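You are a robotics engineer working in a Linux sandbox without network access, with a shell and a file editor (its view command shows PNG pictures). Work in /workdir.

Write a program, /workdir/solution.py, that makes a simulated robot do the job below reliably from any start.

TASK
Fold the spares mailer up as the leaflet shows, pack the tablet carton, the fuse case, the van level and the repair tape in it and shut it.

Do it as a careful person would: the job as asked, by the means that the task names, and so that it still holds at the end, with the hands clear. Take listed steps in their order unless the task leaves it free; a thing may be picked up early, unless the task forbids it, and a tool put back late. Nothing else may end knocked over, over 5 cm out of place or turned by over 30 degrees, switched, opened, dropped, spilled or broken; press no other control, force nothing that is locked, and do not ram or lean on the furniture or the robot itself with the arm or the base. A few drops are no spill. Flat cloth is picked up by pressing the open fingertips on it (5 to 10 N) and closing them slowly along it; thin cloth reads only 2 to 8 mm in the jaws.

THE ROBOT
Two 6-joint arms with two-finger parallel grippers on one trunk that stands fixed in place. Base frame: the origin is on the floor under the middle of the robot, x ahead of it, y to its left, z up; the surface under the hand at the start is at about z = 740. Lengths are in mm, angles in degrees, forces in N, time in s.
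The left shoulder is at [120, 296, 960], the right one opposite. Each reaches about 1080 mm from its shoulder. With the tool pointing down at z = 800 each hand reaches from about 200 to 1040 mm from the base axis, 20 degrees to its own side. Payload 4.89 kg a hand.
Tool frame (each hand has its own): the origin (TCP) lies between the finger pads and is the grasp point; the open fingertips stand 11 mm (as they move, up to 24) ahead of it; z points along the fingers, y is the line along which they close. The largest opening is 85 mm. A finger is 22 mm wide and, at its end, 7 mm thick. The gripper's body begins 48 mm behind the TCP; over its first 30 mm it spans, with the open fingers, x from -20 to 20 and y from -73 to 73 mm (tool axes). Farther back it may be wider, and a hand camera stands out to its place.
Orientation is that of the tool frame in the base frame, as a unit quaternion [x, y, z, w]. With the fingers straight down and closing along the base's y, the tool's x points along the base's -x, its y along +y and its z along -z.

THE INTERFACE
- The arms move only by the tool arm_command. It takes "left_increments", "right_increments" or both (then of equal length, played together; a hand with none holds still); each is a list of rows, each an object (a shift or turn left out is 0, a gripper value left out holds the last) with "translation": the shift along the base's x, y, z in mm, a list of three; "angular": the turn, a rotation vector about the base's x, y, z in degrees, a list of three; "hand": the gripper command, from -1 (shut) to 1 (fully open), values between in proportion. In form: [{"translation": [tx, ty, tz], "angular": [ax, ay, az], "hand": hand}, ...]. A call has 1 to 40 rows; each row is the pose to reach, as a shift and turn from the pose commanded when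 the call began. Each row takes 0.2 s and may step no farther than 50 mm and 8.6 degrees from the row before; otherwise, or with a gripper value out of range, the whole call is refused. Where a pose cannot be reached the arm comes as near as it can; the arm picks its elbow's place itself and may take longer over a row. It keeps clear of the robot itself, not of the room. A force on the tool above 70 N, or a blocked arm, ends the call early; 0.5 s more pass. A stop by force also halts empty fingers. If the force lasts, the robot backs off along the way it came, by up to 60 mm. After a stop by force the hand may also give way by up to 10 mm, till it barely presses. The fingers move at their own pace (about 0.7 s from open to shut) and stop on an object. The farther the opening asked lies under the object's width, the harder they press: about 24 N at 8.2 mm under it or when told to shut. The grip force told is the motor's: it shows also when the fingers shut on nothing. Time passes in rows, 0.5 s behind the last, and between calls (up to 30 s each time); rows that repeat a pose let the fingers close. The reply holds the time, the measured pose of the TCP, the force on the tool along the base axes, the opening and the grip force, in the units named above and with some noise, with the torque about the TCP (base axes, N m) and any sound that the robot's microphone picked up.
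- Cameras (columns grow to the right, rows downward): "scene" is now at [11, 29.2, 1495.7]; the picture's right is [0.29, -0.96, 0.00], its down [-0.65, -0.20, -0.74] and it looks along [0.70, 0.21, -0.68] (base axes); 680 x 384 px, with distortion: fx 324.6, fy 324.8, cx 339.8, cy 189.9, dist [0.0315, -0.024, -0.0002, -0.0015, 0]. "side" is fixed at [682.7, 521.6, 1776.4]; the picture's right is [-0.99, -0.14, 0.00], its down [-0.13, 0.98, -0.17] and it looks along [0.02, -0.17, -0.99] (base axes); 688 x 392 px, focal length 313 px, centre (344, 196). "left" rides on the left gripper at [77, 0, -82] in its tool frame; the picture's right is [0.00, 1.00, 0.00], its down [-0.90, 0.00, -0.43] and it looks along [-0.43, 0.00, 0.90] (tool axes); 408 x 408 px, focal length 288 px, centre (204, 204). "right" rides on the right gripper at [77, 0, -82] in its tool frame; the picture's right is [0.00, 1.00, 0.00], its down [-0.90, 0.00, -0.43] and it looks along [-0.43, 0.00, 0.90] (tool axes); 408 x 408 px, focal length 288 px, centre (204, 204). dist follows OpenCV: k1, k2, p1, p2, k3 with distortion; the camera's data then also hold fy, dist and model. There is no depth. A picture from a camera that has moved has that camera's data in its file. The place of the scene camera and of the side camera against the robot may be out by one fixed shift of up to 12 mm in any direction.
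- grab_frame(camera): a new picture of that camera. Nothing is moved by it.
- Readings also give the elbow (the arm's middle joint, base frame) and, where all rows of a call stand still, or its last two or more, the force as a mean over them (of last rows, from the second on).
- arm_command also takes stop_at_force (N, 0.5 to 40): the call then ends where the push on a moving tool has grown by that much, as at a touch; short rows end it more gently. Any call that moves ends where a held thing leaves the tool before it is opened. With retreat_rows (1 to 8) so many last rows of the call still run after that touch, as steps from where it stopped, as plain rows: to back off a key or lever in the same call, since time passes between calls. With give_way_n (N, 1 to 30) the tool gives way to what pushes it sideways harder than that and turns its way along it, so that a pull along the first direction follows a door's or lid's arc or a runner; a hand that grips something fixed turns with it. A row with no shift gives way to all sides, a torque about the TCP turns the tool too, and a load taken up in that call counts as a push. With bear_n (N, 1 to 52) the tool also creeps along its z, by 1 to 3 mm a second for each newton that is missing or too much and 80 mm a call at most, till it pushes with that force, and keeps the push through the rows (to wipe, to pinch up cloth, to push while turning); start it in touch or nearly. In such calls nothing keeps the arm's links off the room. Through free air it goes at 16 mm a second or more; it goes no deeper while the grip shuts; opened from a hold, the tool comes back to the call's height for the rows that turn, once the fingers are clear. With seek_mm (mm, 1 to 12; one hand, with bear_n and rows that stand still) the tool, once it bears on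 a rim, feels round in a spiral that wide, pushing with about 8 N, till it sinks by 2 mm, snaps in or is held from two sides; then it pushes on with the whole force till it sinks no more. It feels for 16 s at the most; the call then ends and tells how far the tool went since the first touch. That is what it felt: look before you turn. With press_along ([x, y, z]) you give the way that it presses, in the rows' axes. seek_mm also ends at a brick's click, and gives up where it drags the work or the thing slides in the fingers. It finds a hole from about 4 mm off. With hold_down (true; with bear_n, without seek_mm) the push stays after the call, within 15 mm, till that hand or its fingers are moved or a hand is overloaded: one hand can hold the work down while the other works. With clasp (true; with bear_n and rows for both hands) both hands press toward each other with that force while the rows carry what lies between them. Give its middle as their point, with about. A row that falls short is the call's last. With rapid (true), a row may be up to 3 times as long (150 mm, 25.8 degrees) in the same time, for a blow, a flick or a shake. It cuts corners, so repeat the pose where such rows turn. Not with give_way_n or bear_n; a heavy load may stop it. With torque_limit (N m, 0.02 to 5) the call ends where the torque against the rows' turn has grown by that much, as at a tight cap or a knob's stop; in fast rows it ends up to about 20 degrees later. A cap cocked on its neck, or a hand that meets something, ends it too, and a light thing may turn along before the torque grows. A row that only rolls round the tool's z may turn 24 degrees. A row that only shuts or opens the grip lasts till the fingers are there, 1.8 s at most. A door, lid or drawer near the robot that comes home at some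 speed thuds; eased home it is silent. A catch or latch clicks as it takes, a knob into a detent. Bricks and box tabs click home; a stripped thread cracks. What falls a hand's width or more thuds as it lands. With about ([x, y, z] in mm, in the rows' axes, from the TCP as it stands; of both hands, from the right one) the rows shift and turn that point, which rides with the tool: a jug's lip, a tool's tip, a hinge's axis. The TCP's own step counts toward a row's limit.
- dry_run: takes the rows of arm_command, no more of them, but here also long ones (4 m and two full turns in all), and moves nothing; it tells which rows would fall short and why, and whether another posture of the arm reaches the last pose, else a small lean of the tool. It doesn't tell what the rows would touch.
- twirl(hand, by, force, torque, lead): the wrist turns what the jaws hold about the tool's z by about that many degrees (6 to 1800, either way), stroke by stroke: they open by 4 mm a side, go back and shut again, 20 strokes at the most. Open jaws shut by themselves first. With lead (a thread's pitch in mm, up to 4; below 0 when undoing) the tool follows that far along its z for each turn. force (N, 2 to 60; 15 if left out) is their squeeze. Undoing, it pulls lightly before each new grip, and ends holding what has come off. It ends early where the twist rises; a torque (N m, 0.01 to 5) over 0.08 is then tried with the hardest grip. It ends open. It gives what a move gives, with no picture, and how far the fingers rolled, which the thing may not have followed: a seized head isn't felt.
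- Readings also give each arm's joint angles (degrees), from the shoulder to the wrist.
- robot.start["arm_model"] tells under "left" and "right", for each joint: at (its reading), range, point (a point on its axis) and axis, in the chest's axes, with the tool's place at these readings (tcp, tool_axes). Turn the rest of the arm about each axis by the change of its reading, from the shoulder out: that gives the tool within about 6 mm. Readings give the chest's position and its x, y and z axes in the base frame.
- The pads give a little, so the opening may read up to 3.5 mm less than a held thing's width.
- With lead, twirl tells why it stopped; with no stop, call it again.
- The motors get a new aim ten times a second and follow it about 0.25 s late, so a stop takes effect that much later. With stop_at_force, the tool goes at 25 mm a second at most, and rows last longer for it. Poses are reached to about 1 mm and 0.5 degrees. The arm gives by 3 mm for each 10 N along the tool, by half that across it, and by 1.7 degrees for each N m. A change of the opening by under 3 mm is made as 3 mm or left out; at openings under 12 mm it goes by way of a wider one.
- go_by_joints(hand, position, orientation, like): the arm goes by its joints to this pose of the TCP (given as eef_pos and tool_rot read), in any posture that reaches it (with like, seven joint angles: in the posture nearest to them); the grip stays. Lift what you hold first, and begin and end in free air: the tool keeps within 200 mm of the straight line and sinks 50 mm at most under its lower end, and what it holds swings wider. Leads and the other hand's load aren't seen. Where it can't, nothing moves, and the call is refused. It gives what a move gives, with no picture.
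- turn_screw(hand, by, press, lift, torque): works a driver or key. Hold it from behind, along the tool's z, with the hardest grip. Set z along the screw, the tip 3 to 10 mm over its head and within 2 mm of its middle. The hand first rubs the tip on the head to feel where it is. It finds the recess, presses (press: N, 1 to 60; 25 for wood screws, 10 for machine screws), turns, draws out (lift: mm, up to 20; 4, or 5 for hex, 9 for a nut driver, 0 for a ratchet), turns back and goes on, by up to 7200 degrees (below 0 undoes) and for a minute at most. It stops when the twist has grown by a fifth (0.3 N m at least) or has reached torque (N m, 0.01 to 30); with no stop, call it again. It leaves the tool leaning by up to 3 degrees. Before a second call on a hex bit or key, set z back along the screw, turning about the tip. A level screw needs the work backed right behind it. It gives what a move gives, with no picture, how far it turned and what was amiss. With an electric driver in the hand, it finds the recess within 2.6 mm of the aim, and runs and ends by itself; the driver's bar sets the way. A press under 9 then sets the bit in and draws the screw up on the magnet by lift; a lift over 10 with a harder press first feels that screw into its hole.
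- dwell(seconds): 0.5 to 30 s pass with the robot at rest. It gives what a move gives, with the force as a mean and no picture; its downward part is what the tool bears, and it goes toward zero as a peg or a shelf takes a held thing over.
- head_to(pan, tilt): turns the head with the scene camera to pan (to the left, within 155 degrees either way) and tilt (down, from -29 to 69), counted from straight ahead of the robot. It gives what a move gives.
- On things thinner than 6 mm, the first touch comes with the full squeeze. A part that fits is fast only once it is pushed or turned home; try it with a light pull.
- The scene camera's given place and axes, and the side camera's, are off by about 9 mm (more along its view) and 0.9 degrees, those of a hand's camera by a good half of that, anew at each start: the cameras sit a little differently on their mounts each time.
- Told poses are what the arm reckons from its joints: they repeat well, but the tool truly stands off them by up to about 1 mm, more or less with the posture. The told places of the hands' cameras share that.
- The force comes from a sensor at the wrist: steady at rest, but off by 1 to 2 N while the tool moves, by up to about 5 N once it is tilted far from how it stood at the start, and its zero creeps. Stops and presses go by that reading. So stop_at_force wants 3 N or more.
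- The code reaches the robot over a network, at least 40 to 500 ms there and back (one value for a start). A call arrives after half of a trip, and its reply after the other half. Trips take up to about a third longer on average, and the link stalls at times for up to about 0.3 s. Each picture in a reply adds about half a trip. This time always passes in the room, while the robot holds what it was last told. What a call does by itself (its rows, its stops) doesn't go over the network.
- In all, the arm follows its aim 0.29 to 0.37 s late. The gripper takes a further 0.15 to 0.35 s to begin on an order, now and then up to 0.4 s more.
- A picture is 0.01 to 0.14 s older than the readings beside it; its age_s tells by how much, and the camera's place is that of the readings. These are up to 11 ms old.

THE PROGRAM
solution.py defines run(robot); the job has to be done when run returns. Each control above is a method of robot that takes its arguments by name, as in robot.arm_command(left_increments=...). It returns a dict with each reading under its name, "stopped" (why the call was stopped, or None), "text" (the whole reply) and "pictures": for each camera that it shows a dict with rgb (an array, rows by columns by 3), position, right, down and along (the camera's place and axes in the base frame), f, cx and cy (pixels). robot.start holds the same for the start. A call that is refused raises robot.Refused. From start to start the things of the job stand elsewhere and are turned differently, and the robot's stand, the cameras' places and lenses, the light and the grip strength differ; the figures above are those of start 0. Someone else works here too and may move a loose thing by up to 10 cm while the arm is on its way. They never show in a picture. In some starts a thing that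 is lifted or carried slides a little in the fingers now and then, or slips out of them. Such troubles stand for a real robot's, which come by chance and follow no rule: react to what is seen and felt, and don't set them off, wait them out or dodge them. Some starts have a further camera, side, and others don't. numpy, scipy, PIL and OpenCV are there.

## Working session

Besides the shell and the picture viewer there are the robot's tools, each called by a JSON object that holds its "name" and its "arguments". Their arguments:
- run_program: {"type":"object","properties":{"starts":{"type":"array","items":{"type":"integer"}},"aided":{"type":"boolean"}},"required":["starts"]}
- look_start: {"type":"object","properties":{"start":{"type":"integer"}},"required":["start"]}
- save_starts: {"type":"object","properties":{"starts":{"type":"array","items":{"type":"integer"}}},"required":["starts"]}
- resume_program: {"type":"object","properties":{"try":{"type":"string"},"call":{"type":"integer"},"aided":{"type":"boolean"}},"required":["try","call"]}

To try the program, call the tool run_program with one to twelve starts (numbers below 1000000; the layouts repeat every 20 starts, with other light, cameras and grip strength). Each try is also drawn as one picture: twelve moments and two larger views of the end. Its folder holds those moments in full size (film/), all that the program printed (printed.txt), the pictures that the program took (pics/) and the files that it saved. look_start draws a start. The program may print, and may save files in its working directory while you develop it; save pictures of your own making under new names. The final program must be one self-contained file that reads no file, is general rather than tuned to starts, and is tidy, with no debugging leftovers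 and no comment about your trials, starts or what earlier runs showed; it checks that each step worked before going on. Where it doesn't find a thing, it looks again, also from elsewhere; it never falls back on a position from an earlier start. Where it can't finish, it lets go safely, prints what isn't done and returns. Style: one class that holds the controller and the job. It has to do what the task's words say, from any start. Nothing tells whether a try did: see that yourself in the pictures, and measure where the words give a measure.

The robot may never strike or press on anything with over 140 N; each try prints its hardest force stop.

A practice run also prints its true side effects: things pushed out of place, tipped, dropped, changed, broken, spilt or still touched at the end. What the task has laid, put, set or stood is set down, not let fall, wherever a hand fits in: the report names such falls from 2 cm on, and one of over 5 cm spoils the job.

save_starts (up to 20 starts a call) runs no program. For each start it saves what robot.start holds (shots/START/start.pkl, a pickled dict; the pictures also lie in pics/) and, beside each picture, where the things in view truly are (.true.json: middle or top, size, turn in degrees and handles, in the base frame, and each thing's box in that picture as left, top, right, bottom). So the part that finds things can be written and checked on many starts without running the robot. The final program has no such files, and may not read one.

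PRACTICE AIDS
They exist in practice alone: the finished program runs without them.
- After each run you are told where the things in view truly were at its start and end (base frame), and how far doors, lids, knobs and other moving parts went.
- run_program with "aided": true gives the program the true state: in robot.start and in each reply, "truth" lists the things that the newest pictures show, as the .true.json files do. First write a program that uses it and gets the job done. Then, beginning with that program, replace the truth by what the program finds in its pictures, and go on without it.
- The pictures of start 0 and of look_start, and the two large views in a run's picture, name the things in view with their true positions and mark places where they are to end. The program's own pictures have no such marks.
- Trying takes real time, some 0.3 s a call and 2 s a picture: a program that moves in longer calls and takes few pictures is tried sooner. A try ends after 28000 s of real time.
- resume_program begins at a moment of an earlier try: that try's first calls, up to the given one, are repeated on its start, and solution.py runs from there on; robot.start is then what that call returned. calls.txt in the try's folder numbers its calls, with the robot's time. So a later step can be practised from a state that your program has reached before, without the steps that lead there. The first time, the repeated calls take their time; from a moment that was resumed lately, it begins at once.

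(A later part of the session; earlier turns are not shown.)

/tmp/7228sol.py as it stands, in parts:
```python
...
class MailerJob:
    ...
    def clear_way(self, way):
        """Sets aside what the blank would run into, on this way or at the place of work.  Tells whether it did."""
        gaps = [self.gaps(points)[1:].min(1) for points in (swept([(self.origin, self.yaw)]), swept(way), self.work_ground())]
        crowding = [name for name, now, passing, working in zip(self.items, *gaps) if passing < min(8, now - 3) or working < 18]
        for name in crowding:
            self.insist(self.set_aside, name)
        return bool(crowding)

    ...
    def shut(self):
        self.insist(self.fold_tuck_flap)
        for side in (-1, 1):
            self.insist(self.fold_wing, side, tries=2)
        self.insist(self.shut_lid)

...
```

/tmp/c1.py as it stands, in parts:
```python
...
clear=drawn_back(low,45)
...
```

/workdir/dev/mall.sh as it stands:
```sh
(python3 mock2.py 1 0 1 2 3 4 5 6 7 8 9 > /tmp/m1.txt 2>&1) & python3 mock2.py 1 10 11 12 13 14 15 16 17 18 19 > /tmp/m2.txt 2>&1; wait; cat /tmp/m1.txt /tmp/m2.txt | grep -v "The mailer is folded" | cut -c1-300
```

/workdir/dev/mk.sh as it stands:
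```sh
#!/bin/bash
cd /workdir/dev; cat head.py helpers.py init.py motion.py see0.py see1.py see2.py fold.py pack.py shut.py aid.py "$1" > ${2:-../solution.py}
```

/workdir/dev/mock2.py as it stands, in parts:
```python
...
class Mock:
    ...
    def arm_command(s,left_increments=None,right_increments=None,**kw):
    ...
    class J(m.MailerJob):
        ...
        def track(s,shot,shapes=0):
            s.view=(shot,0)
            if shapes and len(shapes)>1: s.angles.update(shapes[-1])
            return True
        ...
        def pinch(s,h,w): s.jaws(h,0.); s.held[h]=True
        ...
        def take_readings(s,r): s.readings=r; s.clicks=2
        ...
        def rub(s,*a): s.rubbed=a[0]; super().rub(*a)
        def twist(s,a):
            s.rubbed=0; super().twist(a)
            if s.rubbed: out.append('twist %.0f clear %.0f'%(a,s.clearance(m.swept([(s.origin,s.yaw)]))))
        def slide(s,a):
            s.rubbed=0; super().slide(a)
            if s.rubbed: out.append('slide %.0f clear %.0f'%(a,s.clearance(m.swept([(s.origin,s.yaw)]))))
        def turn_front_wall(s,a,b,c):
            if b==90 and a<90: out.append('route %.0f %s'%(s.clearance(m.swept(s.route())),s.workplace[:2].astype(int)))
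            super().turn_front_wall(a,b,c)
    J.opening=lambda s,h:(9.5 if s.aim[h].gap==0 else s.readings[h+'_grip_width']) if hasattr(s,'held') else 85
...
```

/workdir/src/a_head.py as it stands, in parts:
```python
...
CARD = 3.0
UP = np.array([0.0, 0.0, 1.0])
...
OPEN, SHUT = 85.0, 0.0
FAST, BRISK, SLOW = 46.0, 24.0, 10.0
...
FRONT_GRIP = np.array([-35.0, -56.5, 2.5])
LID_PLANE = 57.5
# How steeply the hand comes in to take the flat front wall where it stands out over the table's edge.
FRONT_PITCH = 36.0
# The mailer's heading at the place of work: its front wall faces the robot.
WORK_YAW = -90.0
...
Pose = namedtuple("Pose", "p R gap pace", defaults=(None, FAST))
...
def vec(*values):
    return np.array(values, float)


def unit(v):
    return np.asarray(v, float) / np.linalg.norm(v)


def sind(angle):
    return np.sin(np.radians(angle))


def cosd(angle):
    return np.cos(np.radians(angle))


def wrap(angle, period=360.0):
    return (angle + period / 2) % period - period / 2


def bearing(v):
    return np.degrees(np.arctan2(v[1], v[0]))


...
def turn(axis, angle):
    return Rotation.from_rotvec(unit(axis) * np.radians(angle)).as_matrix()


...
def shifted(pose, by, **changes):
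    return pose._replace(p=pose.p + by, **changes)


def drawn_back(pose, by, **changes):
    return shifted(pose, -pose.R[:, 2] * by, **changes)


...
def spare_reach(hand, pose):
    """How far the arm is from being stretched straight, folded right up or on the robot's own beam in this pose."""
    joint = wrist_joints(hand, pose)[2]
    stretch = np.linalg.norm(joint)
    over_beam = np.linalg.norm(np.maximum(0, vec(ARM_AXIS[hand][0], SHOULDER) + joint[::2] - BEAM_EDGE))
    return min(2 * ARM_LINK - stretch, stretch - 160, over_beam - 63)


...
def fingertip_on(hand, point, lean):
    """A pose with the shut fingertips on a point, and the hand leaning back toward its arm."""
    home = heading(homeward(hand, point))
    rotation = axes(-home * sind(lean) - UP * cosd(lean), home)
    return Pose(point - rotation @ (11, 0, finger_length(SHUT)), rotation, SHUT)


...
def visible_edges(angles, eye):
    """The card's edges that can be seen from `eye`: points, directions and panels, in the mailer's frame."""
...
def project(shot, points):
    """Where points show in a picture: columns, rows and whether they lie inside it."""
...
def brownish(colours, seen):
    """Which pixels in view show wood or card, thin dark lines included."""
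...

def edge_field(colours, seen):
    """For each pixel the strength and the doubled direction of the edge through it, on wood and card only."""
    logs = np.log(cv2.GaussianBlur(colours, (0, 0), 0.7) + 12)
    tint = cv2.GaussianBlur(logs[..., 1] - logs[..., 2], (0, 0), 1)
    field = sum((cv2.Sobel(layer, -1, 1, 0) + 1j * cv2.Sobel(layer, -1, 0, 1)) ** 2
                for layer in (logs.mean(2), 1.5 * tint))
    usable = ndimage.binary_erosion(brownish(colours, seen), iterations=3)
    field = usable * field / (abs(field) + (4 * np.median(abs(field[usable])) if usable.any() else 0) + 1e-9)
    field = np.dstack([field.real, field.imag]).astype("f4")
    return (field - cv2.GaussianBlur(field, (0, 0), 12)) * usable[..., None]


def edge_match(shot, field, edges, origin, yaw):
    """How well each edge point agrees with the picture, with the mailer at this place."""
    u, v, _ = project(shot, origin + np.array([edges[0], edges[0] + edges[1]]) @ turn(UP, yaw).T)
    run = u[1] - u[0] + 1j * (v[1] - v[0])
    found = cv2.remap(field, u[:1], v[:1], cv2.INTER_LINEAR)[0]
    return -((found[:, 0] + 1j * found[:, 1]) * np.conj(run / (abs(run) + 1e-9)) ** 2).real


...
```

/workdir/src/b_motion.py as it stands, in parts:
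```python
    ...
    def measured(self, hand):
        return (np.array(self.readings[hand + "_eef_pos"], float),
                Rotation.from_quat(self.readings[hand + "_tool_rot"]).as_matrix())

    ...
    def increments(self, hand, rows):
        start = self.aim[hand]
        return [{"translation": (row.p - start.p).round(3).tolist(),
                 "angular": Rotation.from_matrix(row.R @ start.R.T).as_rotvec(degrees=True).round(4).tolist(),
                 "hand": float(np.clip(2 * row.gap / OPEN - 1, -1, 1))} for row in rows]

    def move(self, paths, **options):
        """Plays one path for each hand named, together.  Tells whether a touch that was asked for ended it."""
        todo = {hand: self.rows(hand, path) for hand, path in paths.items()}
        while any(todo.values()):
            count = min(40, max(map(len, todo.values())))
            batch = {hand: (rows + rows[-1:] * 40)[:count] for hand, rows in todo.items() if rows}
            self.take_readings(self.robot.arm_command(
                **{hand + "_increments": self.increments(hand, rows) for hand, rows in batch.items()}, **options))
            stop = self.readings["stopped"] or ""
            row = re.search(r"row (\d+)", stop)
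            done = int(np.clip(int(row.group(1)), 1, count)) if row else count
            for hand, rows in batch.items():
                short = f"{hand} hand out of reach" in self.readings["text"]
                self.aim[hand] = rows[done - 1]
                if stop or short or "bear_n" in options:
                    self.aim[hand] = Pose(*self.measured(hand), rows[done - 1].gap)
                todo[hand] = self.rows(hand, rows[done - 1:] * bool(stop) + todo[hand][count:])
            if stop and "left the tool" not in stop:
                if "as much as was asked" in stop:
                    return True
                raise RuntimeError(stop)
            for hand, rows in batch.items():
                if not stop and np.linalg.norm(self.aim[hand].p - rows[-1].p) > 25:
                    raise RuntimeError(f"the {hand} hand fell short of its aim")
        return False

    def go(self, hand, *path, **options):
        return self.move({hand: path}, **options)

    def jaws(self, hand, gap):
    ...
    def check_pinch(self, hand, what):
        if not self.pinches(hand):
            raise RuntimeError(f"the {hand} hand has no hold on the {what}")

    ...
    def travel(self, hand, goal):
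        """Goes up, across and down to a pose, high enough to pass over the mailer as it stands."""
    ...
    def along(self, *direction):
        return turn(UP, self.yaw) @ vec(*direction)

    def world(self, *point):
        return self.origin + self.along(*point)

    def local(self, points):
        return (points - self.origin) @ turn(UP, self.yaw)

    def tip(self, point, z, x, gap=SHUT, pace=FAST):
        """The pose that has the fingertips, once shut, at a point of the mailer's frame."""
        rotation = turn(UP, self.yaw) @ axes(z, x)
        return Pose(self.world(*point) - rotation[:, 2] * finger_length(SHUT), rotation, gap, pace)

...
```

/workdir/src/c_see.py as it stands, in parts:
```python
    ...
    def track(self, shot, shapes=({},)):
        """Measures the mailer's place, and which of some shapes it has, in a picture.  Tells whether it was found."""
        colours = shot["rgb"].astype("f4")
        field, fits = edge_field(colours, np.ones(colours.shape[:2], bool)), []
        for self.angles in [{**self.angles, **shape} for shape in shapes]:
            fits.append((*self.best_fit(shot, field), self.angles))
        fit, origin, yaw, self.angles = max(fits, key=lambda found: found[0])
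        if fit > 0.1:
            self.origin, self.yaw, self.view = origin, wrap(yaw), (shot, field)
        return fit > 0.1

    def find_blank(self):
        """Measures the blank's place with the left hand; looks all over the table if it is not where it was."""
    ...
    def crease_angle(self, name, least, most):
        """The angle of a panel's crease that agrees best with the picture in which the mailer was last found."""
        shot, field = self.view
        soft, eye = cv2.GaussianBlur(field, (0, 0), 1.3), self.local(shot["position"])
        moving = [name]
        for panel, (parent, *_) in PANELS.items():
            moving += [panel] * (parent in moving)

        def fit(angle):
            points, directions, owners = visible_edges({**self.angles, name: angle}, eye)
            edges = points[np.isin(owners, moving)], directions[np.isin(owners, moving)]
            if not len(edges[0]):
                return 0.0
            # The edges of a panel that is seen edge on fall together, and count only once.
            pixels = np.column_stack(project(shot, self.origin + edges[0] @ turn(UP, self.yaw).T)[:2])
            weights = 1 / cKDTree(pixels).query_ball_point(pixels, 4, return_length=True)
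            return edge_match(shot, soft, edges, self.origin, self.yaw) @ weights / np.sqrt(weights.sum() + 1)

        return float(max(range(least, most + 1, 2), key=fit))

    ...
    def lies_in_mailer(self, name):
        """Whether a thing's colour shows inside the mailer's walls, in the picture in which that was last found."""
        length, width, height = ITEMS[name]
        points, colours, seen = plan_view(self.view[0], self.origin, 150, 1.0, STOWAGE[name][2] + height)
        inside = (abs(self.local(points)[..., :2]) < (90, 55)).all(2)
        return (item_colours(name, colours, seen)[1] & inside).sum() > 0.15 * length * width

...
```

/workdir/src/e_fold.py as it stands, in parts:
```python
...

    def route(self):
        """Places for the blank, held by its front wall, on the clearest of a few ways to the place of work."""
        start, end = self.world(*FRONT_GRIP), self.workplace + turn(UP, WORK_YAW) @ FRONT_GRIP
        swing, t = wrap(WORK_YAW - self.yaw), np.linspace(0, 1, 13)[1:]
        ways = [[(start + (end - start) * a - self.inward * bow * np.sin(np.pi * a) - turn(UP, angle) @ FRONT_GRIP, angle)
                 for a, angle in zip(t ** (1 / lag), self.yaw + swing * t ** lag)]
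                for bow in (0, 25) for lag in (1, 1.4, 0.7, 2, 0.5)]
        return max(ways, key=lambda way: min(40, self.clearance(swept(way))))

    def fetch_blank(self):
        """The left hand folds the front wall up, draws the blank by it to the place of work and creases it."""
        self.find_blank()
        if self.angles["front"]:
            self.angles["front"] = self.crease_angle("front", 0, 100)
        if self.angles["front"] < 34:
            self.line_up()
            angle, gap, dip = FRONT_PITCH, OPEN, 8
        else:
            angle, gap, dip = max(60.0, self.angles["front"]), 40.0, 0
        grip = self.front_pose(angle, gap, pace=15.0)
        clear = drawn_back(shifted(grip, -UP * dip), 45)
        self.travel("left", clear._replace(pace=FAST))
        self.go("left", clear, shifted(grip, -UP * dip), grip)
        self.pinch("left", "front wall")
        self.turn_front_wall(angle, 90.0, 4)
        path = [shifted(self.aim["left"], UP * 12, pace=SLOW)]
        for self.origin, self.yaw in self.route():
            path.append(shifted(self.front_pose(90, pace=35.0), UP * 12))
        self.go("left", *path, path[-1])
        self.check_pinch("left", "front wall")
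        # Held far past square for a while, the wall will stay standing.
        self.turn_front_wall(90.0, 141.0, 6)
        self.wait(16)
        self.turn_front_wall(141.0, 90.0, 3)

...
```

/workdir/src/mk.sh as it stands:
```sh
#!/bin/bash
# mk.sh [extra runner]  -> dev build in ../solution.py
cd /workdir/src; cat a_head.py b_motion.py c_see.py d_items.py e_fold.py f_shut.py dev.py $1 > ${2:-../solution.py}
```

```bash
cd /workdir/src; python3 - <<'E'
import re
def sub(f,a,b,new):
    s=open(f).read(); i=s.index(a); k=s.index(b,i); open(f,'w').write(s[:i]+new+s[k:])
def rep(f,a,b,n=1):
    s=open(f).read(); assert s.count(a)==n,(a,s.count(a)); open(f,'w').write(s.replace(a,b))
sub('a_head.py','def edge_field','def edge_match','''def edge_field(colours, seen, outlines=False):
    """For each pixel the strength and the doubled direction of the edge through it, on wood and card only.

    With `outlines`, their edges against other things count as well.
    """
    logs = np.log(cv2.GaussianBlur(colours, (0, 0), 0.7) + 12)
    tint = cv2.GaussianBlur(logs[..., 1] - logs[..., 2], (0, 0), 1)
    field = sum((cv2.Sobel(layer, -1, 1, 0) + 1j * cv2.Sobel(layer, -1, 0, 1)) ** 2
                for layer in (logs.mean(2), 1.5 * tint))
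    brown = brownish(colours, seen)
    inner = ndimage.binary_erosion(brown, iterations=3)
    usable = ndimage.binary_dilation(brown, iterations=3) if outlines else inner
    field = usable * field / (abs(field) + (4 * np.median(abs(field[inner])) if inner.any() else 0) + 1e-9)
    field = np.dstack([field.real, field.imag]).astype("f4")
    return (field - cv2.GaussianBlur(field, (0, 0), 12)) * usable[..., None]


def picture_edges(shot, outlines=False):
    return edge_field(shot["rgb"].astype("f4"), np.ones(shot["rgb"].shape[:2], bool), outlines)


''')
rep('c_see.py','''        colours = shot["rgb"].astype("f4")
        field, fits = edge_field(colours, np.ones(colours.shape[:2], bool)), []
''','''        field, fits = picture_edges(shot), []
''')
rep('c_see.py','origin, wrap(yaw), (shot, field)','origin, wrap(yaw), shot')
rep('c_see.py','self.view[0]','self.view',2)
sub('c_see.py','        shot, field = self.view\n','        return float(max(range(least','''        field = cv2.GaussianBlur(picture_edges(self.view, outlines=True), (0, 0), 1.3)

        def fit(angle):
            edges = visible_edges({**self.angles, name: angle}, self.local(self.view["position"]))
            # Edges that fall together in the picture count only once.
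            pixels = np.column_stack(project(self.view, self.origin + edges[0] @ turn(UP, self.yaw).T)[:2])
            weights = 1 / cKDTree(pixels).query_ball_point(pixels, 4, return_length=True)
            return edge_match(self.view, field, edges, self.origin, self.yaw) @ weights / np.sqrt(weights.sum())

''')
rep('a_head.py','''# How steeply the hand comes in to take the flat front wall where it stands out over the table's edge.
FRONT_PITCH = 36.0
''','''# How steeply the hand comes in to take the flat front wall, and how far its shutting jaws shove the blank.
FRONT_PITCH, FRONT_SHOVE = 30.0, 17.0
''')
sub('e_fold.py','    def slide(','    def route(','''    def slide(self, shift):
        """Slides the blank on the table, by 80 mm at the most.  It follows about half of a fingertip's stroke."""
        shift = unit(shift) * min(np.linalg.norm(shift), 80 if shift @ self.inward < 10 else 40)
        way = [(self.origin + shift * part, self.yaw) for part in np.linspace(0, 1, 6)[1:]]
        if not self.clear_way(way):
            spot = self.world(0, -56.5, CARD) + self.inward * (100 if shift @ self.inward < 10 else 50)
            self.rub("left", fingertip_on("left", spot, 30), lambda pose: shifted(pose, shift / 0.54, pace=6.0), 6)
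            self.origin, self.yaw = way[-1]

    def line_up(self):
        """Turns and slides the blank until its front wall stands out over the table's edge and its way is clear."""
        def room(shift):
            return min(spare_reach("left", shifted(pose, shift)) for pose in self.front_approach(FRONT_PITCH, OPEN, FRONT_SHOVE))

        square = bearing(self.edge) - 180
        least, most = np.clip(-175 - square, -27, 10), np.clip(-100 - square, 20, 40)
        for _ in range(14):
            skew = wrap(self.yaw - square)
            overhang = (self.corner - self.world(*FRONT_GRIP)) @ self.inward
            if not least <= skew <= most:
                self.twist(np.clip(np.clip(skew, least + 10, most - 15) - skew, -45, 45))
            elif not 0 < overhang < 30 or room(np.zeros(3)) < 6:
                shifts = [self.inward * (overhang - 12) + self.edge * aside for aside in range(-300, 301, 5)]
                self.slide(min(shifts, key=lambda shift: np.linalg.norm(shift) + 20 * max(0, 18 - room(shift))))
            elif not self.clear_way(self.route()):
                return
            self.find_blank()
        raise RuntimeError("the blank would not come to the table's edge")

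    def front_pose(self, angle, gap=SHUT, pace=FAST):
        """The pose of the left hand on the front wall, which it takes from its free edge."""
        radial = vec(0, -cosd(angle), sind(angle))
        return self.tip(FRONT_GRIP + radial * 24, -radial, (1, 0, 0), gap, pace)

    def front_approach(self, angle, gap, shove):
        """The way to the front wall, low enough for a finger to pass under its edge, and up again as the jaws shut."""
        low = shifted(self.front_pose(angle, gap, 15.0), self.along(0, shove, -4))
        return [drawn_back(low, 45, pace=FAST), low, *[low._replace(gap=60.0)] * 3, shifted(low, UP * 10, gap=30.0, pace=5.0)]

    def turn_front_wall(self, first, last, step, lift=0.0):
        angles = np.linspace(first, last, int(np.ceil(abs(last - first) / step)) + 1)
        path = [self.front_pose(first, pace=SLOW), *map(self.front_pose, angles[1:])]
        self.go("left", *[shifted(pose, UP * lift) for pose in path])
        self.angles["front"] = last
        self.check_pinch("left", "front wall")

''')
sub('e_fold.py','        if self.angles["front"] < 34:','        for self.origin, self.yaw in self.route():','''        angle, gap, shove = max(60.0, self.angles["front"]), 70.0, 0.0
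        if self.angles["front"] < 34:
            self.line_up()
            angle, gap, shove = FRONT_PITCH, OPEN, np.interp(self.angles["front"], (0, FRONT_PITCH), (FRONT_SHOVE, 0))
        approach = self.front_approach(angle, gap, shove)
        self.travel("left", approach[0])
        self.go("left", *approach)
        self.origin = self.world(0, shove, 0)
        self.pinch("left", "front wall")
        self.turn_front_wall(angle, 90.0, 4, lift=6.0)
        path = [shifted(self.aim["left"], UP * 6, pace=SLOW)]
''')
sub('b_motion.py','    def move(','    def go(','''    def move(self, paths, **options):
        """Plays one path for each hand named, together.  Tells whether a touch that was asked for ended it."""
        todo = {hand: self.rows(hand, path) for hand, path in paths.items()}
        while any(todo.values()):
            count, before = min(40, max(map(len, todo.values()))), dict(self.aim)
            batch = {hand: (rows + rows[-1:] * 40)[:count] for hand, rows in todo.items() if rows}
            self.take_readings(self.robot.arm_command(
                **{hand + "_increments": self.increments(hand, rows) for hand, rows in batch.items()}, **options))
            stop = self.readings["stopped"] or ""
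            short = re.search(r"hand out of reach.*", self.readings["text"])
            row = re.search(r"row (\\d+)", stop or (short.group() if short else ""))
            done = int(np.clip(int(row.group(1)), 1, count)) if row else count
            for hand, rows in batch.items():
                self.aim[hand] = rows[done - 1]
                if stop or short or "bear_n" in options:
                    self.aim[hand] = Pose(*self.measured(hand), rows[done - 1].gap)
                todo[hand] = self.rows(hand, (rows[done - 1:] if stop else []) + todo[hand][count:])
            if stop and "left the tool" not in stop:
                if "as much as was asked" in stop:
                    return True
                raise RuntimeError(stop)
            if not stop and any(np.linalg.norm(self.aim[hand].p - rows[-1].p) > 25 for hand, rows in batch.items()):
                # At the end of its reach an arm may have no way out but the one that it came by.
                self.move({hand: [row._replace(gap=None) for row in [before[hand], *rows][:done][:-5:-1]]
                           for hand, rows in batch.items()})
                raise RuntimeError("a hand fell short of its aim")
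        return False

''')
E
cd ../dev; sed -i 's/s.view=(shot,0)/s.view=shot/; s/out.append(.slide %.0f clear %.0f.%(a,/out.append("slide %.0f,%.0f clear %.0f"%(a@s.inward,a@s.edge,/; s/def turn_front_wall(s,a,b,c):/def turn_front_wall(s,a,b,c,**k):/; s/super().turn_front_wall(a,b,c)/super().turn_front_wall(a,b,c,**k)/' mock2.py; bash mall.sh
```

```text
== start 0
   vl r0/c0->[ 740 -170], rt r0/c0->[ 680 -270], slide -75,0 clear 28, route 61 [500  50], tc l43/c79->[680 280] | t 738
== start 1
   vl r0/c0->[ 710 -210], rt r0/c0->[ 730 -300], slide -80,0 clear 96, route 38 [480  30], fc l37/c43->[660 260], tc l12/c18->[770 200] | t 763
== start 2
   vl r0/c0->[ 720 -200], rt r0/c0->[ 690 -310], slide -79,-0 clear 153, route 45 [500  30], drag l tc, drag l tc, tc l37/c82->[680 260], fc l22/c28->[790 200] | t 793
== start 3
   fc l0/c0->[ 660 -140], vl r0/c0->[ 780 -150], rt r0/c0->[ 660 -260], twist -19 clear 33, slide -115,60 clear 112, slide -44,25 clear 117, route 59 [480  90], tc l37/c58->[660 320] | t 801
== start 4
      call 123 28 ['fold_ear:1193', 'fold_right_side:1329', 'fold:1348'] {'right leaflet': (4.7, 6)} {}
      call 166 7 ['haul:916', 'stow:1038', 'pack:1061'] {'left BODY': (12.5, 6)} {}
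      call 167 1 ['look:503', 'stow:1039', 'pack:1061'] {'left BODY': (12.5, 0)} {}
   vl l0/c0->[260 -10], slide -82,-0 clear 22, route 35 [440  90], tc l43/c49->[800 190], fc l37/c37->[740 -70] | t 754
== start 5
   vl r0/c0->[ 780 -120], slide -114,0 clear 95, slide -34,0 clear 125, route 65 [480  90], tc l12/c18->[660 320], fc l43/c64->[830 210] | t 753
== start 6
      call 104 2 ['pick:886', 'set_aside:985', 'bring_nearer:1016'] {'right leaflet': (8.5, 1)} {}
      call 105 1 ['look:503', 'pick:888', 'set_aside:985'] {'right leaflet': (8.5, 0)} {}
      call 106 4 ['pick:896', 'set_aside:985', 'bring_nearer:1016'] {'right leaflet': (-5.6, 3)} {}
      call 107 1 ['pick:898', 'set_aside:985', 'bring_nearer:1016'] {'right leaflet': (-5.6, 0)} {}
      call 108 3 ['pick:899', 'set_aside:985', 'bring_nearer:1016'] {'right leaflet': (-1.1, 0)} {}
      call 109 8 ['haul:916', 'set_aside:988', 'bring_nearer:1016'] {'right leaflet': (1.0, 1)} {}
   vl l0/c0->[310  60], rt l0/c0->[320 -60], slide -79,-0 clear 68, route 54 [520  80], drag l tc, tc r22/c58->[820 -80], fc l43/c73->[880 180] | t 821
== start 7
   fc l0/c0->[ 660 -140], vl r0/c0->[ 780 -120], rt r0/c0->[ 660 -260], slide -105,-0 clear 93, slide -25,0 clear 117, route 59 [480  90], tc l37/c82->[660 320] | t 781
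== start 8
   vl r0/c0->[ 710 -210], rt r0/c0->[ 710 -310], slide -174,0 clear 54, slide -94,0 clear 104, slide -14,0 clear 116, route 84 [500  50], tc l22/c22->[680 280], fc l22/c28->[790 220] | t 801
== start 9
      call 102 28 ['fold_ear:1193', 'fold_front:1315', 'fold:1345'] {'right item': (8.4, 8)} {}
      call 116 4 ['pick:896', 'set_aside:985', 'bring_nearer:1016'] {'right leaflet': (8.0, 3)} {}
      call 117 1 ['pick:898', 'set_aside:985', 'bring_nearer:1016'] {'right leaflet': (8.0, 0)} {}
      call 118 3 ['pick:899', 'set_aside:985', 'bring_nearer:1016'] {'right leaflet': (12.1, 0)} {}
   tc l12/c18->[310  60], vl l0/c0->[320 -60], rt l0/c0->[ 400 -140], twist 39 clear 158, slide -32,-0 clear 170, route 38 [520  80], fc r43/c266->[880 180] | t 798
== start 10
   vl r0/c0->[ 710 -210], slide -145,20 clear 43, slide -66,10 clear 42, rt r12/c12->[ 820 -210], route 60 [510  20], drag l tc, tc l30/c81->[690 250], fc l12/c12->[800 190] | t 798
== start 11
   vl r0/c0->[ 740 -170], rt r0/c0->[ 690 -270], slide -80,10 clear 19, route 74 [490  50], tc l0/c0->[670 280], fc l37/c58->[840 170] | t 764
== start 12
   vl r0/c0->[ 720 -270], slide -82,0 clear 80, route 40 [540 -40], rt r12/c12->[ 830 -210], fc l30/c36->[730 190], tc l22/c28->[830 130] | t 760
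== start 13
      call 90 11 ['travel:442', 'pick:885', 'set_aside:985'] {'left leaflet': (4.0, 10)} {}
      call 91 2 ['pick:886', 'set_aside:985', 'bring_nearer:1016'] {'left leaflet': (1.0, 1)} {}
      call 92 1 ['look:503', 'pick:888', 'set_aside:985'] {'left leaflet': (1.0, 0)} {}
      call 93 4 ['pick:896', 'set_aside:985', 'bring_nearer:1016'] {'left leaflet': (1.0, 1)} {}
      call 94 1 ['pick:898', 'set_aside:985', 'bring_nearer:1016'] {'left leaflet': (0.9, 0)} {}
      call 95 3 ['pick:899', 'set_aside:985', 'bring_nearer:1016'] {'left leaflet': (0.6, 2)} {}
      call 96 15 ['haul:916', 'set_aside:988', 'bring_nearer:1016'] {'left leaflet': (0.6, 0)} {}
   vl r0/c0->[ 740 -180], rt r0/c0->[ 660 -260], slide -79,-0 clear 79, route 48 [480  80], fc l37/c43->[660 310], tc l37/c67->[680 410] | t 765
== start 14
      call 36 11 ['travel:442', 'pick:885', 'set_aside:985'] {'left limit2': (5.6, 10)} {}
   tc l0/c0->[ 680 -160], vl r0/c0->[ 800 -150], rt r0/c0->[ 750 -260], twist 45 clear 110, twist 39 clear 37, slide -125,-0 clear 117, slide -45,-0 clear 233, route 53 [500  70], fc l43/c79->[680 300] | t 830
== start 15
   vl r0/c0->[ 720 -200], rt r0/c0->[ 810 -130], slide -81,-0 clear 134, route 57 [500  30], tc l43/c84->[680 260], fc l30/c60->[790 200] | t 770
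== start 16
   fc l12/c12->[ 680 -180], vl r0/c0->[ 780 -140], rt r0/c0->[ 760 -250], slide -127,0 clear 85, slide -47,0 clear 95, route 68 [500  60], tc l43/c49->[680 290] | t 784
== start 17
   fc l12/c12->[ 680 -170], vl r0/c0->[ 760 -240], rt r0/c0->[ 670 -280], slide -98,-0 clear 99, slide -18,-0 clear 99, route 59 [500  60], tc l22/c22->[680 290] | t 778
== start 18
   vl r0/c0->[ 700 -260], rt r0/c0->[ 800 -200], slide -162,-0 clear 57, slide -82,-0 clear 93, route 78 [510  40], fc l0/c6->[690 270], tc l30/c36->[800 210] | t 776
== start 19
   fc l12/c42->[ 670 -150], vl r0/c0->[ 740 -220], rt r0/c0->[ 660 -260], slide -81,50 clear 93, slide -13,10 clear 84, route 51 [490  80], tc l22/c28->[670 310] | t 779
```

```bash
cd /workdir/src; ./mk.sh
```

```text
(no output)
```

{"name": "run_program", "arguments": {"starts": [83,84,86,94], "aided": true}}

```text
start 83: the program ran to its end; ended at 872 s after 409 calls; force stops 0; side effects: none; picture: runs/031_start83/film.png
truly, at the start (base frame, mm): spares mailer middle [722.0, 257.0, 741.0], turned -96.0 degrees; tablet carton middle [1092.0, 431.0, 749.0], turned -130.0 degrees; spares mailer inside top [726.0, 257.0, 743.0], turned -96.0 degrees; fuse case middle [918.0, 428.0, 749.0], turned -116.0 degrees; van level middle [601.0, 60.0, 748.0], turned -62.0 degrees; repair tape middle [793.0, 46.0, 749.0], turned 62.0 degrees; spares mailer left front ear middle [651.0, 385.0, 741.0], turned to -0.0 degrees (shut 90.0, open 0.0); spares mailer right inner wall middle [701.0, 67.0, 741.0], turned to 0.0 degrees (shut 90.0, open 0.0); spares mailer left inner wall middle [742.0, 448.0, 741.0], turned to 0.0 degrees (shut 90.0, open 0.0); spares mailer left wall top middle [739.0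, 416.0, 741.0], turned to 0.0 degrees (shut 90.0, open 0.0); spares mailer right wall top middle [705.0, 98.0, 741.0], turned to 0.0 degrees (shut 90.0, open 0.0); spares mailer left outer wall middle [735.0, 384.0, 741.0], turned to -0.0 degrees (shut 90.0, open 0.0); spares mailer right front ear middle [625.0, 147.0, 741.0], turned to -0.0 degrees (shut 90.0, open 0.0); spares mailer right outer wall middle [708.0, 131.0, 741.0], turned to -0.0 degrees (shut 90.0, open 0.0); spares mailer front wall middle [637.0, 266.0, 741.0], turned to 0.0 degrees (shut 90.0, open 0.0); spares mailer left back ear middle [818.0, 368.0, 741.0], turned to 0.0 degrees (shut 90.0, open 0.0)
truly, at the end (base frame, mm): spares mailer middle [478.0, 95.0, 741.0], turned -89.0 degrees; tablet carton middle [482.0, 128.0, 752.0], turned -179.0 degrees; spares mailer inside top [482.0, 95.0, 743.0], turned -89.0 degrees; fuse case middle [486.0, 63.0, 752.0], turned -179.0 degrees; van level middle [485.0, 129.0, 770.0], turned 2.0 degrees; repair tape middle [484.0, 63.0, 770.0], turned 31.0 degrees; spares mailer right wall top middle [479.0, 0.0, 800.0], turned to 79.6 degrees (shut 90.0, open 0.0); spares mailer right front ear middle [447.0, 0.0, 770.0], turned to 89.5 degrees (shut 90.0, open 0.0); spares mailer right outer wall middle [479.0, -3.0, 771.0], turned to 89.6 degrees (shut 90.0, open 0.0); spares mailer right inner wall middle [479.0, 4.0, 772.0], turned to 99.5 degrees (shut 90.0, open 0.0); spares mailer right lid wing middle [479.0, 10.0, 776.0], turned to 94.4 degrees (shut 90.0, open 0.0); spares mailer right back ear middle [510.0, 1.0, 769.0], turned to 89.5 degrees (shut 90.0, open 0.0)
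truly, parts that move: spares mailer left front ear turns from 90 (shut) to 0 (open) degrees: -0 at the start, -6.2 to 162.5 on the way, 89.5 at the end; spares mailer right inner wall turns from 90 (shut) to 0 (open) degrees: 0 at the start, 0 to 109.1 on the way, 99.5 at the end; spares mailer left inner wall turns from 90 (shut) to 0 (open) degrees: 0 at the start, 0 to 109.8 on the way, 96.9 at the end; spares mailer left wall top turns from 90 (shut) to 0 (open) degrees: 0 at the start, 0 to 98.1 on the way, 82.3 at the end; spares mailer right wall top turns from 90 (shut) to 0 (open) degrees: 0 at the start, 0 to 88.1 on the way, 79.6 at the end; spares mailer left outer wall turns from 90 (shut) to 0 (open) degrees: -0 at the start, -0 to 90 on the way, 89.6 at the end; spares mailer right front ear turns from 90 (shut) to 0 (open) degrees: -0 at the start, -6.2 to 159.6 on the way, 89.5 at the end; spares mailer right outer wall turns from 90 (shut) to 0 (open) degrees: -0 at the start, -0.6 to 90.4 on the way, 89.6 at the end

start 84: the program ran to its end; ended at 873 s after 435 calls; force stops 0; side effects: none; picture: runs/031_start84/film.png
truly, at the start (base frame, mm): spares mailer middle [779.0, 151.0, 741.0], turned -173.0 degrees; tablet carton middle [1025.0, -16.0, 749.0], turned 1.0 degrees; spares mailer inside top [779.0, 147.0, 743.0], turned -173.0 degrees; fuse case middle [1059.0, 198.0, 749.0], turned 129.0 degrees; van level middle [467.0, 126.0, 748.0], turned -37.0 degrees; repair tape middle [583.0, -121.0, 749.0], turned -21.0 degrees; leaflet middle [740.0, -310.0, 873.0], turned -178.0 degrees; spares mailer right front ear middle [649.0, 220.0, 741.0], turned to -0.0 degrees (shut 90.0, open 0.0); spares mailer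 tuck flap middle [810.0, -96.0, 741.0], turned to -0.0 degrees (shut 90.0, open 0.0); spares mailer right lid wing middle [692.0, -31.0, 741.0], turned to 0.0 degrees (shut 90.0, open 0.0); spares mailer front wall middle [768.0, 236.0, 741.0], turned to 0.0 degrees (shut 90.0, open 0.0); spares mailer right outer wall middle [652.0, 136.0, 741.0], turned to -0.0 degrees (shut 90.0, open 0.0); spares mailer right wall top middle [620.0, 132.0, 741.0], turned to 0.0 degrees (shut 90.0, open 0.0); spares mailer right inner wall middle [588.0, 128.0, 741.0], turned to 0.0 degrees (shut 90.0, open 0.0); spares mailer lid middle [800.0, -17.0, 741.0], turned to -0.0 degrees (shut 90.0, open 0.0); spares mailer right back ear middle [670.0, 53.0, 741.0], turned to 0.0 degrees (shut 90.0, open 0.0)
truly, at the end (base frame, mm): spares mailer middle [430.0, 85.0, 741.0], turned -91.0 degrees; tablet carton middle [435.0, 117.0, 752.0], turned -1.0 degrees; spares mailer inside top [434.0, 84.0, 743.0], turned -91.0 degrees; fuse case middle [436.0, 52.0, 752.0], turned 179.0 degrees; van level middle [439.0, 117.0, 770.0], turned 179.0 degrees; repair tape middle [436.0, 51.0, 770.0], turned -52.0 degrees; leaflet middle [740.0, -310.0, 873.0], turned -178.0 degrees; spares mailer right wall top middle [428.0, -11.0, 800.0], turned to 80.8 degrees (shut 90.0, open 0.0); spares mailer right outer wall middle [428.0, -14.0, 771.0], turned to 89.6 degrees (shut 90.0, open 0.0); spares mailer right front ear middle [396.0, -10.0, 770.0], turned to 89.5 degrees (shut 90.0, open 0.0); spares mailer right inner wall middle [428.0, -7.0, 772.0], turned to 98.4 degrees (shut 90.0, open 0.0); spares mailer right back ear middle [459.0, -11.0, 769.0], turned to 89.5 degrees (shut 90.0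, open 0.0); spares mailer right lid wing middle [429.0, -1.0, 776.0], turned to 92.8 degrees (shut 90.0, open 0.0)
truly, parts that move: spares mailer right front ear turns from 90 (shut) to 0 (open) degrees: -0 at the start, -8 to 166.9 on the way, 89.5 at the end; spares mailer tuck flap turns from 90 (shut) to 0 (open) degrees: -0 at the start, -0 to 106.7 on the way, 88.3 at the end; spares mailer right lid wing turns from 90 (shut) to 0 (open) degrees: 0 at the start, 0 to 159.8 on the way, 92.8 at the end; spares mailer front wall turns from 90 (shut) to 0 (open) degrees: 0 at the start, 0 to 140.2 on the way, 89.2 at the end; spares mailer right outer wall turns from 90 (shut) to 0 (open) degrees: -0 at the start, -0 to 90.3 on the way, 89.6 at the end; spares mailer right wall top turns from 90 (shut) to 0 (open) degrees: 0 at the start, 0 to 93.9 on the way, 80.8 at the end; spares mailer right inner wall turns from 90 (shut) to 0 (open) degrees: 0 at the start, 0 to 110.2 on the way, 98.4 at the end; spares mailer lid turns from 90 (shut) to 0 (open) degrees: -0 at the start, -0.6 to 91.2 on the way, 91.2 at the end

start 86: the program ran to its end; ended at 864 s after 405 calls; force stops 0; side effects: none; picture: runs/031_start86/film.png
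truly, at the start (base frame, mm): spares mailer middle [793.0, 153.0, 741.0], turned -172.0 degrees; tablet carton middle [1019.0, -23.0, 749.0], turned -120.0 degrees; spares mailer inside top [794.0, 149.0, 743.0], turned -172.0 degrees; fuse case middle [1080.0, 147.0, 749.0], turned -123.0 degrees; van level middle [421.0, -6.0, 748.0], turned -75.0 degrees; repair tape middle [610.0, -25.0, 749.0], turned 78.0 degrees; spares mailer right front ear middle [663.0, 220.0, 741.0], turned to -0.0 degrees (shut 90.0, open 0.0); spares mailer right inner wall middle [603.0, 127.0, 741.0], turned to 0.0 degrees (shut 90.0, open 0.0); spares mailer right wall top middle [635.0, 132.0, 741.0], turned to 0.0 degrees (shut 90.0, open 0.0); spares mailer right outer wall middle [667.0, 136.0, 741.0], turned to -0.0 degrees (shut 90.0, open 0.0); spares mailer front wall middle [782.0, 238.0, 741.0], turned to 0.0 degrees (shut 90.0, open 0.0); leaflet middle [951.0, -290.0, 873.0], turned -169.0 degrees; spares mailer right back ear middle [686.0, 54.0, 741.0], turned to 0.0 degrees (shut 90.0, open 0.0); spares mailer tuck flap middle [827.0, -94.0, 741.0], turned to -0.0 degrees (shut 90.0, open 0.0); spares mailer right lid wing middle [709.0, -30.0, 741.0], turned to 0.0 degrees (shut 90.0, open 0.0); spares mailer left front ear middle [900.0, 253.0, 741.0], turned to -0.0 degrees (shut 90.0, open 0.0)
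truly, at the end (base frame, mm): spares mailer middle [523.0, 79.0, 741.0], turned -90.0 degrees; tablet carton middle [530.0, 111.0, 752.0], turned 179.0 degrees; spares mailer inside top [527.0, 79.0, 743.0], turned -90.0 degrees; fuse case middle [532.0, 48.0, 752.0], turned 0.0 degrees; van level middle [536.0, 112.0, 770.0], turned 180.0 degrees; repair tape middle [532.0, 46.0, 770.0], turned 2.0 degrees; spares mailer right wall top middle [522.0, -16.0, 800.0], turned to 81.4 degrees (shut 90.0, open 0.0); spares mailer right front ear middle [490.0, -16.0, 770.0], turned to 89.5 degrees (shut 90.0, open 0.0); spares mailer right outer wall middle [522.0, -19.0, 771.0], turned to 89.6 degrees (shut 90.0, open 0.0); spares mailer right inner wall middle [522.0, -12.0, 772.0], turned to 97.8 degrees (shut 90.0, open 0.0); spares mailer right lid wing middle [522.0, -7.0, 776.0], turned to 91.8 degrees (shut 90.0, open 0.0); spares mailer right back ear middle [553.0, -16.0, 769.0], turned to 89.5 degrees (shut 90.0, open 0.0)
truly, parts that move: spares mailer right front ear turns from 90 (shut) to 0 (open) degrees: -0 at the start, -7.6 to 162.4 on the way, 89.5 at the end; spares mailer right inner wall turns from 90 (shut) to 0 (open) degrees: 0 at the start, 0 to 109.9 on the way, 97.8 at the end; spares mailer right wall top turns from 90 (shut) to 0 (open) degrees: 0 at the start, 0 to 90 on the way, 81.4 at the end; spares mailer right outer wall turns from 90 (shut) to 0 (open) degrees: -0 at the start, -0 to 90.4 on the way, 89.6 at the end; spares mailer front wall turns from 90 (shut) to 0 (open) degrees: 0 at the start, 0 to 140 on the way, 89.2 at the end; spares mailer right back ear turns from 90 (shut) to 0 (open) degrees: 0 at the start, 0 to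 159.7 on the way, 89.5 at the end; spares mailer tuck flap turns from 90 (shut) to 0 (open) degrees: -0 at the start, -0 to 110.2 on the way, 88.3 at the end; spares mailer right lid wing turns from 90 (shut) to 0 (open) degrees: 0 at the start, 0 to 157.6 on the way, 91.8 at the end

start 94: the program ran to its end; ended at 263 s after 159 calls; force stops 0; side effects: none; picture: runs/031_start94/film.png
truly, at the start (base frame, mm): spares mailer middle [834.0, 398.0, 741.0], turned 124.0 degrees; tablet carton middle [951.0, 621.0, 749.0], turned -82.0 degrees; spares mailer inside top [831.0, 396.0, 743.0], turned 124.0 degrees; fuse case middle [1100.0, 469.0, 749.0], turned 57.0 degrees; van level middle [649.0, 77.0, 748.0], turned -46.0 degrees; repair tape middle [755.0, 73.0, 749.0], turned -153.0 degrees; spares mailer right lid wing middle [632.0, 392.0, 741.0], turned to 0.0 degrees (shut 90.0, open 0.0); spares mailer right back ear middle [697.0, 450.0, 741.0], turned to 0.0 degrees (shut 90.0, open 0.0); spares mailer right inner wall middle [727.0, 557.0, 741.0], turned to -0.0 degrees (shut 90.0, open 0.0); spares mailer right wall top middle [744.0, 530.0, 741.0], turned to -0.0 degrees (shut 90.0, open 0.0); spares mailer right outer wall middle [763.0, 504.0, 741.0], turned to -0.0 degrees (shut 90.0, open 0.0); spares mailer lid middle [694.0, 303.0, 741.0], turned to -0.0 degrees (shut 90.0, open 0.0); spares mailer tuck flap middle [628.0, 258.0, 741.0], turned to -0.0 degrees (shut 90.0, open 0.0); spares mailer back wall middle [763.0, 350.0, 741.0], turned to -0.0 degrees (shut 90.0, open 0.0); spares mailer right front ear middle [837.0, 545.0, 741.0], turned to -0.0 degrees (shut 90.0, open 0.0)
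truly, at the end (base frame, mm): spares mailer middle [834.0, 398.0, 741.0], turned 124.0 degrees; tablet carton middle [710.0, -219.0, 749.0], turned 136.0 degrees; spares mailer inside top [831.0, 396.0, 743.0], turned 124.0 degrees; fuse case middle [1100.0, 469.0, 749.0], turned 57.0 degrees; van level middle [800.0, -150.0, 748.0], turned 19.0 degrees; repair tape middle [755.0, 73.0, 749.0], turned -153.0 degrees; spares mailer right inner wall middle [727.0, 557.0, 741.0], turned to -0.0 degrees (shut 90.0, open 0.0); spares mailer right lid wing middle [632.0, 392.0, 741.0], turned to 0.0 degrees (shut 90.0, open 0.0); spares mailer right back ear middle [697.0, 450.0, 741.0], turned to 0.0 degrees (shut 90.0, open 0.0); spares mailer right wall top middle [744.0, 530.0, 741.0], turned to -0.0 degrees (shut 90.0, open 0.0)
truly, parts that move: spares mailer right lid wing turns from 90 (shut) to 0 (open) degrees: 0 at the start, 0 to 0 on the way, 0 at the end; spares mailer right back ear turns from 90 (shut) to 0 (open) degrees: 0 at the start, 0 to 0 on the way, 0 at the end; spares mailer right inner wall turns from 90 (shut) to 0 (open) degrees: -0 at the start, -0 to -0 on the way, -0 at the end; spares mailer right wall top turns from 90 (shut) to 0 (open) degrees: -0 at the start, -0 to -0 on the way, -0 at the end; spares mailer right outer wall turns from 90 (shut) to 0 (open) degrees: -0 at the start, -0 to -0 on the way, -0 at the end; spares mailer lid turns from 90 (shut) to 0 (open) degrees: -0 at the start, -0 to -0 on the way, -0 at the end; spares mailer tuck flap turns from 90 (shut) to 0 (open) degrees: -0 at the start, -0 to -0 on the way, -0 at the end; spares mailer back wall turns from 90 (shut) to 0 (open) degrees: -0 at the start,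 -0 to -0 on the way, -0 at the end
```

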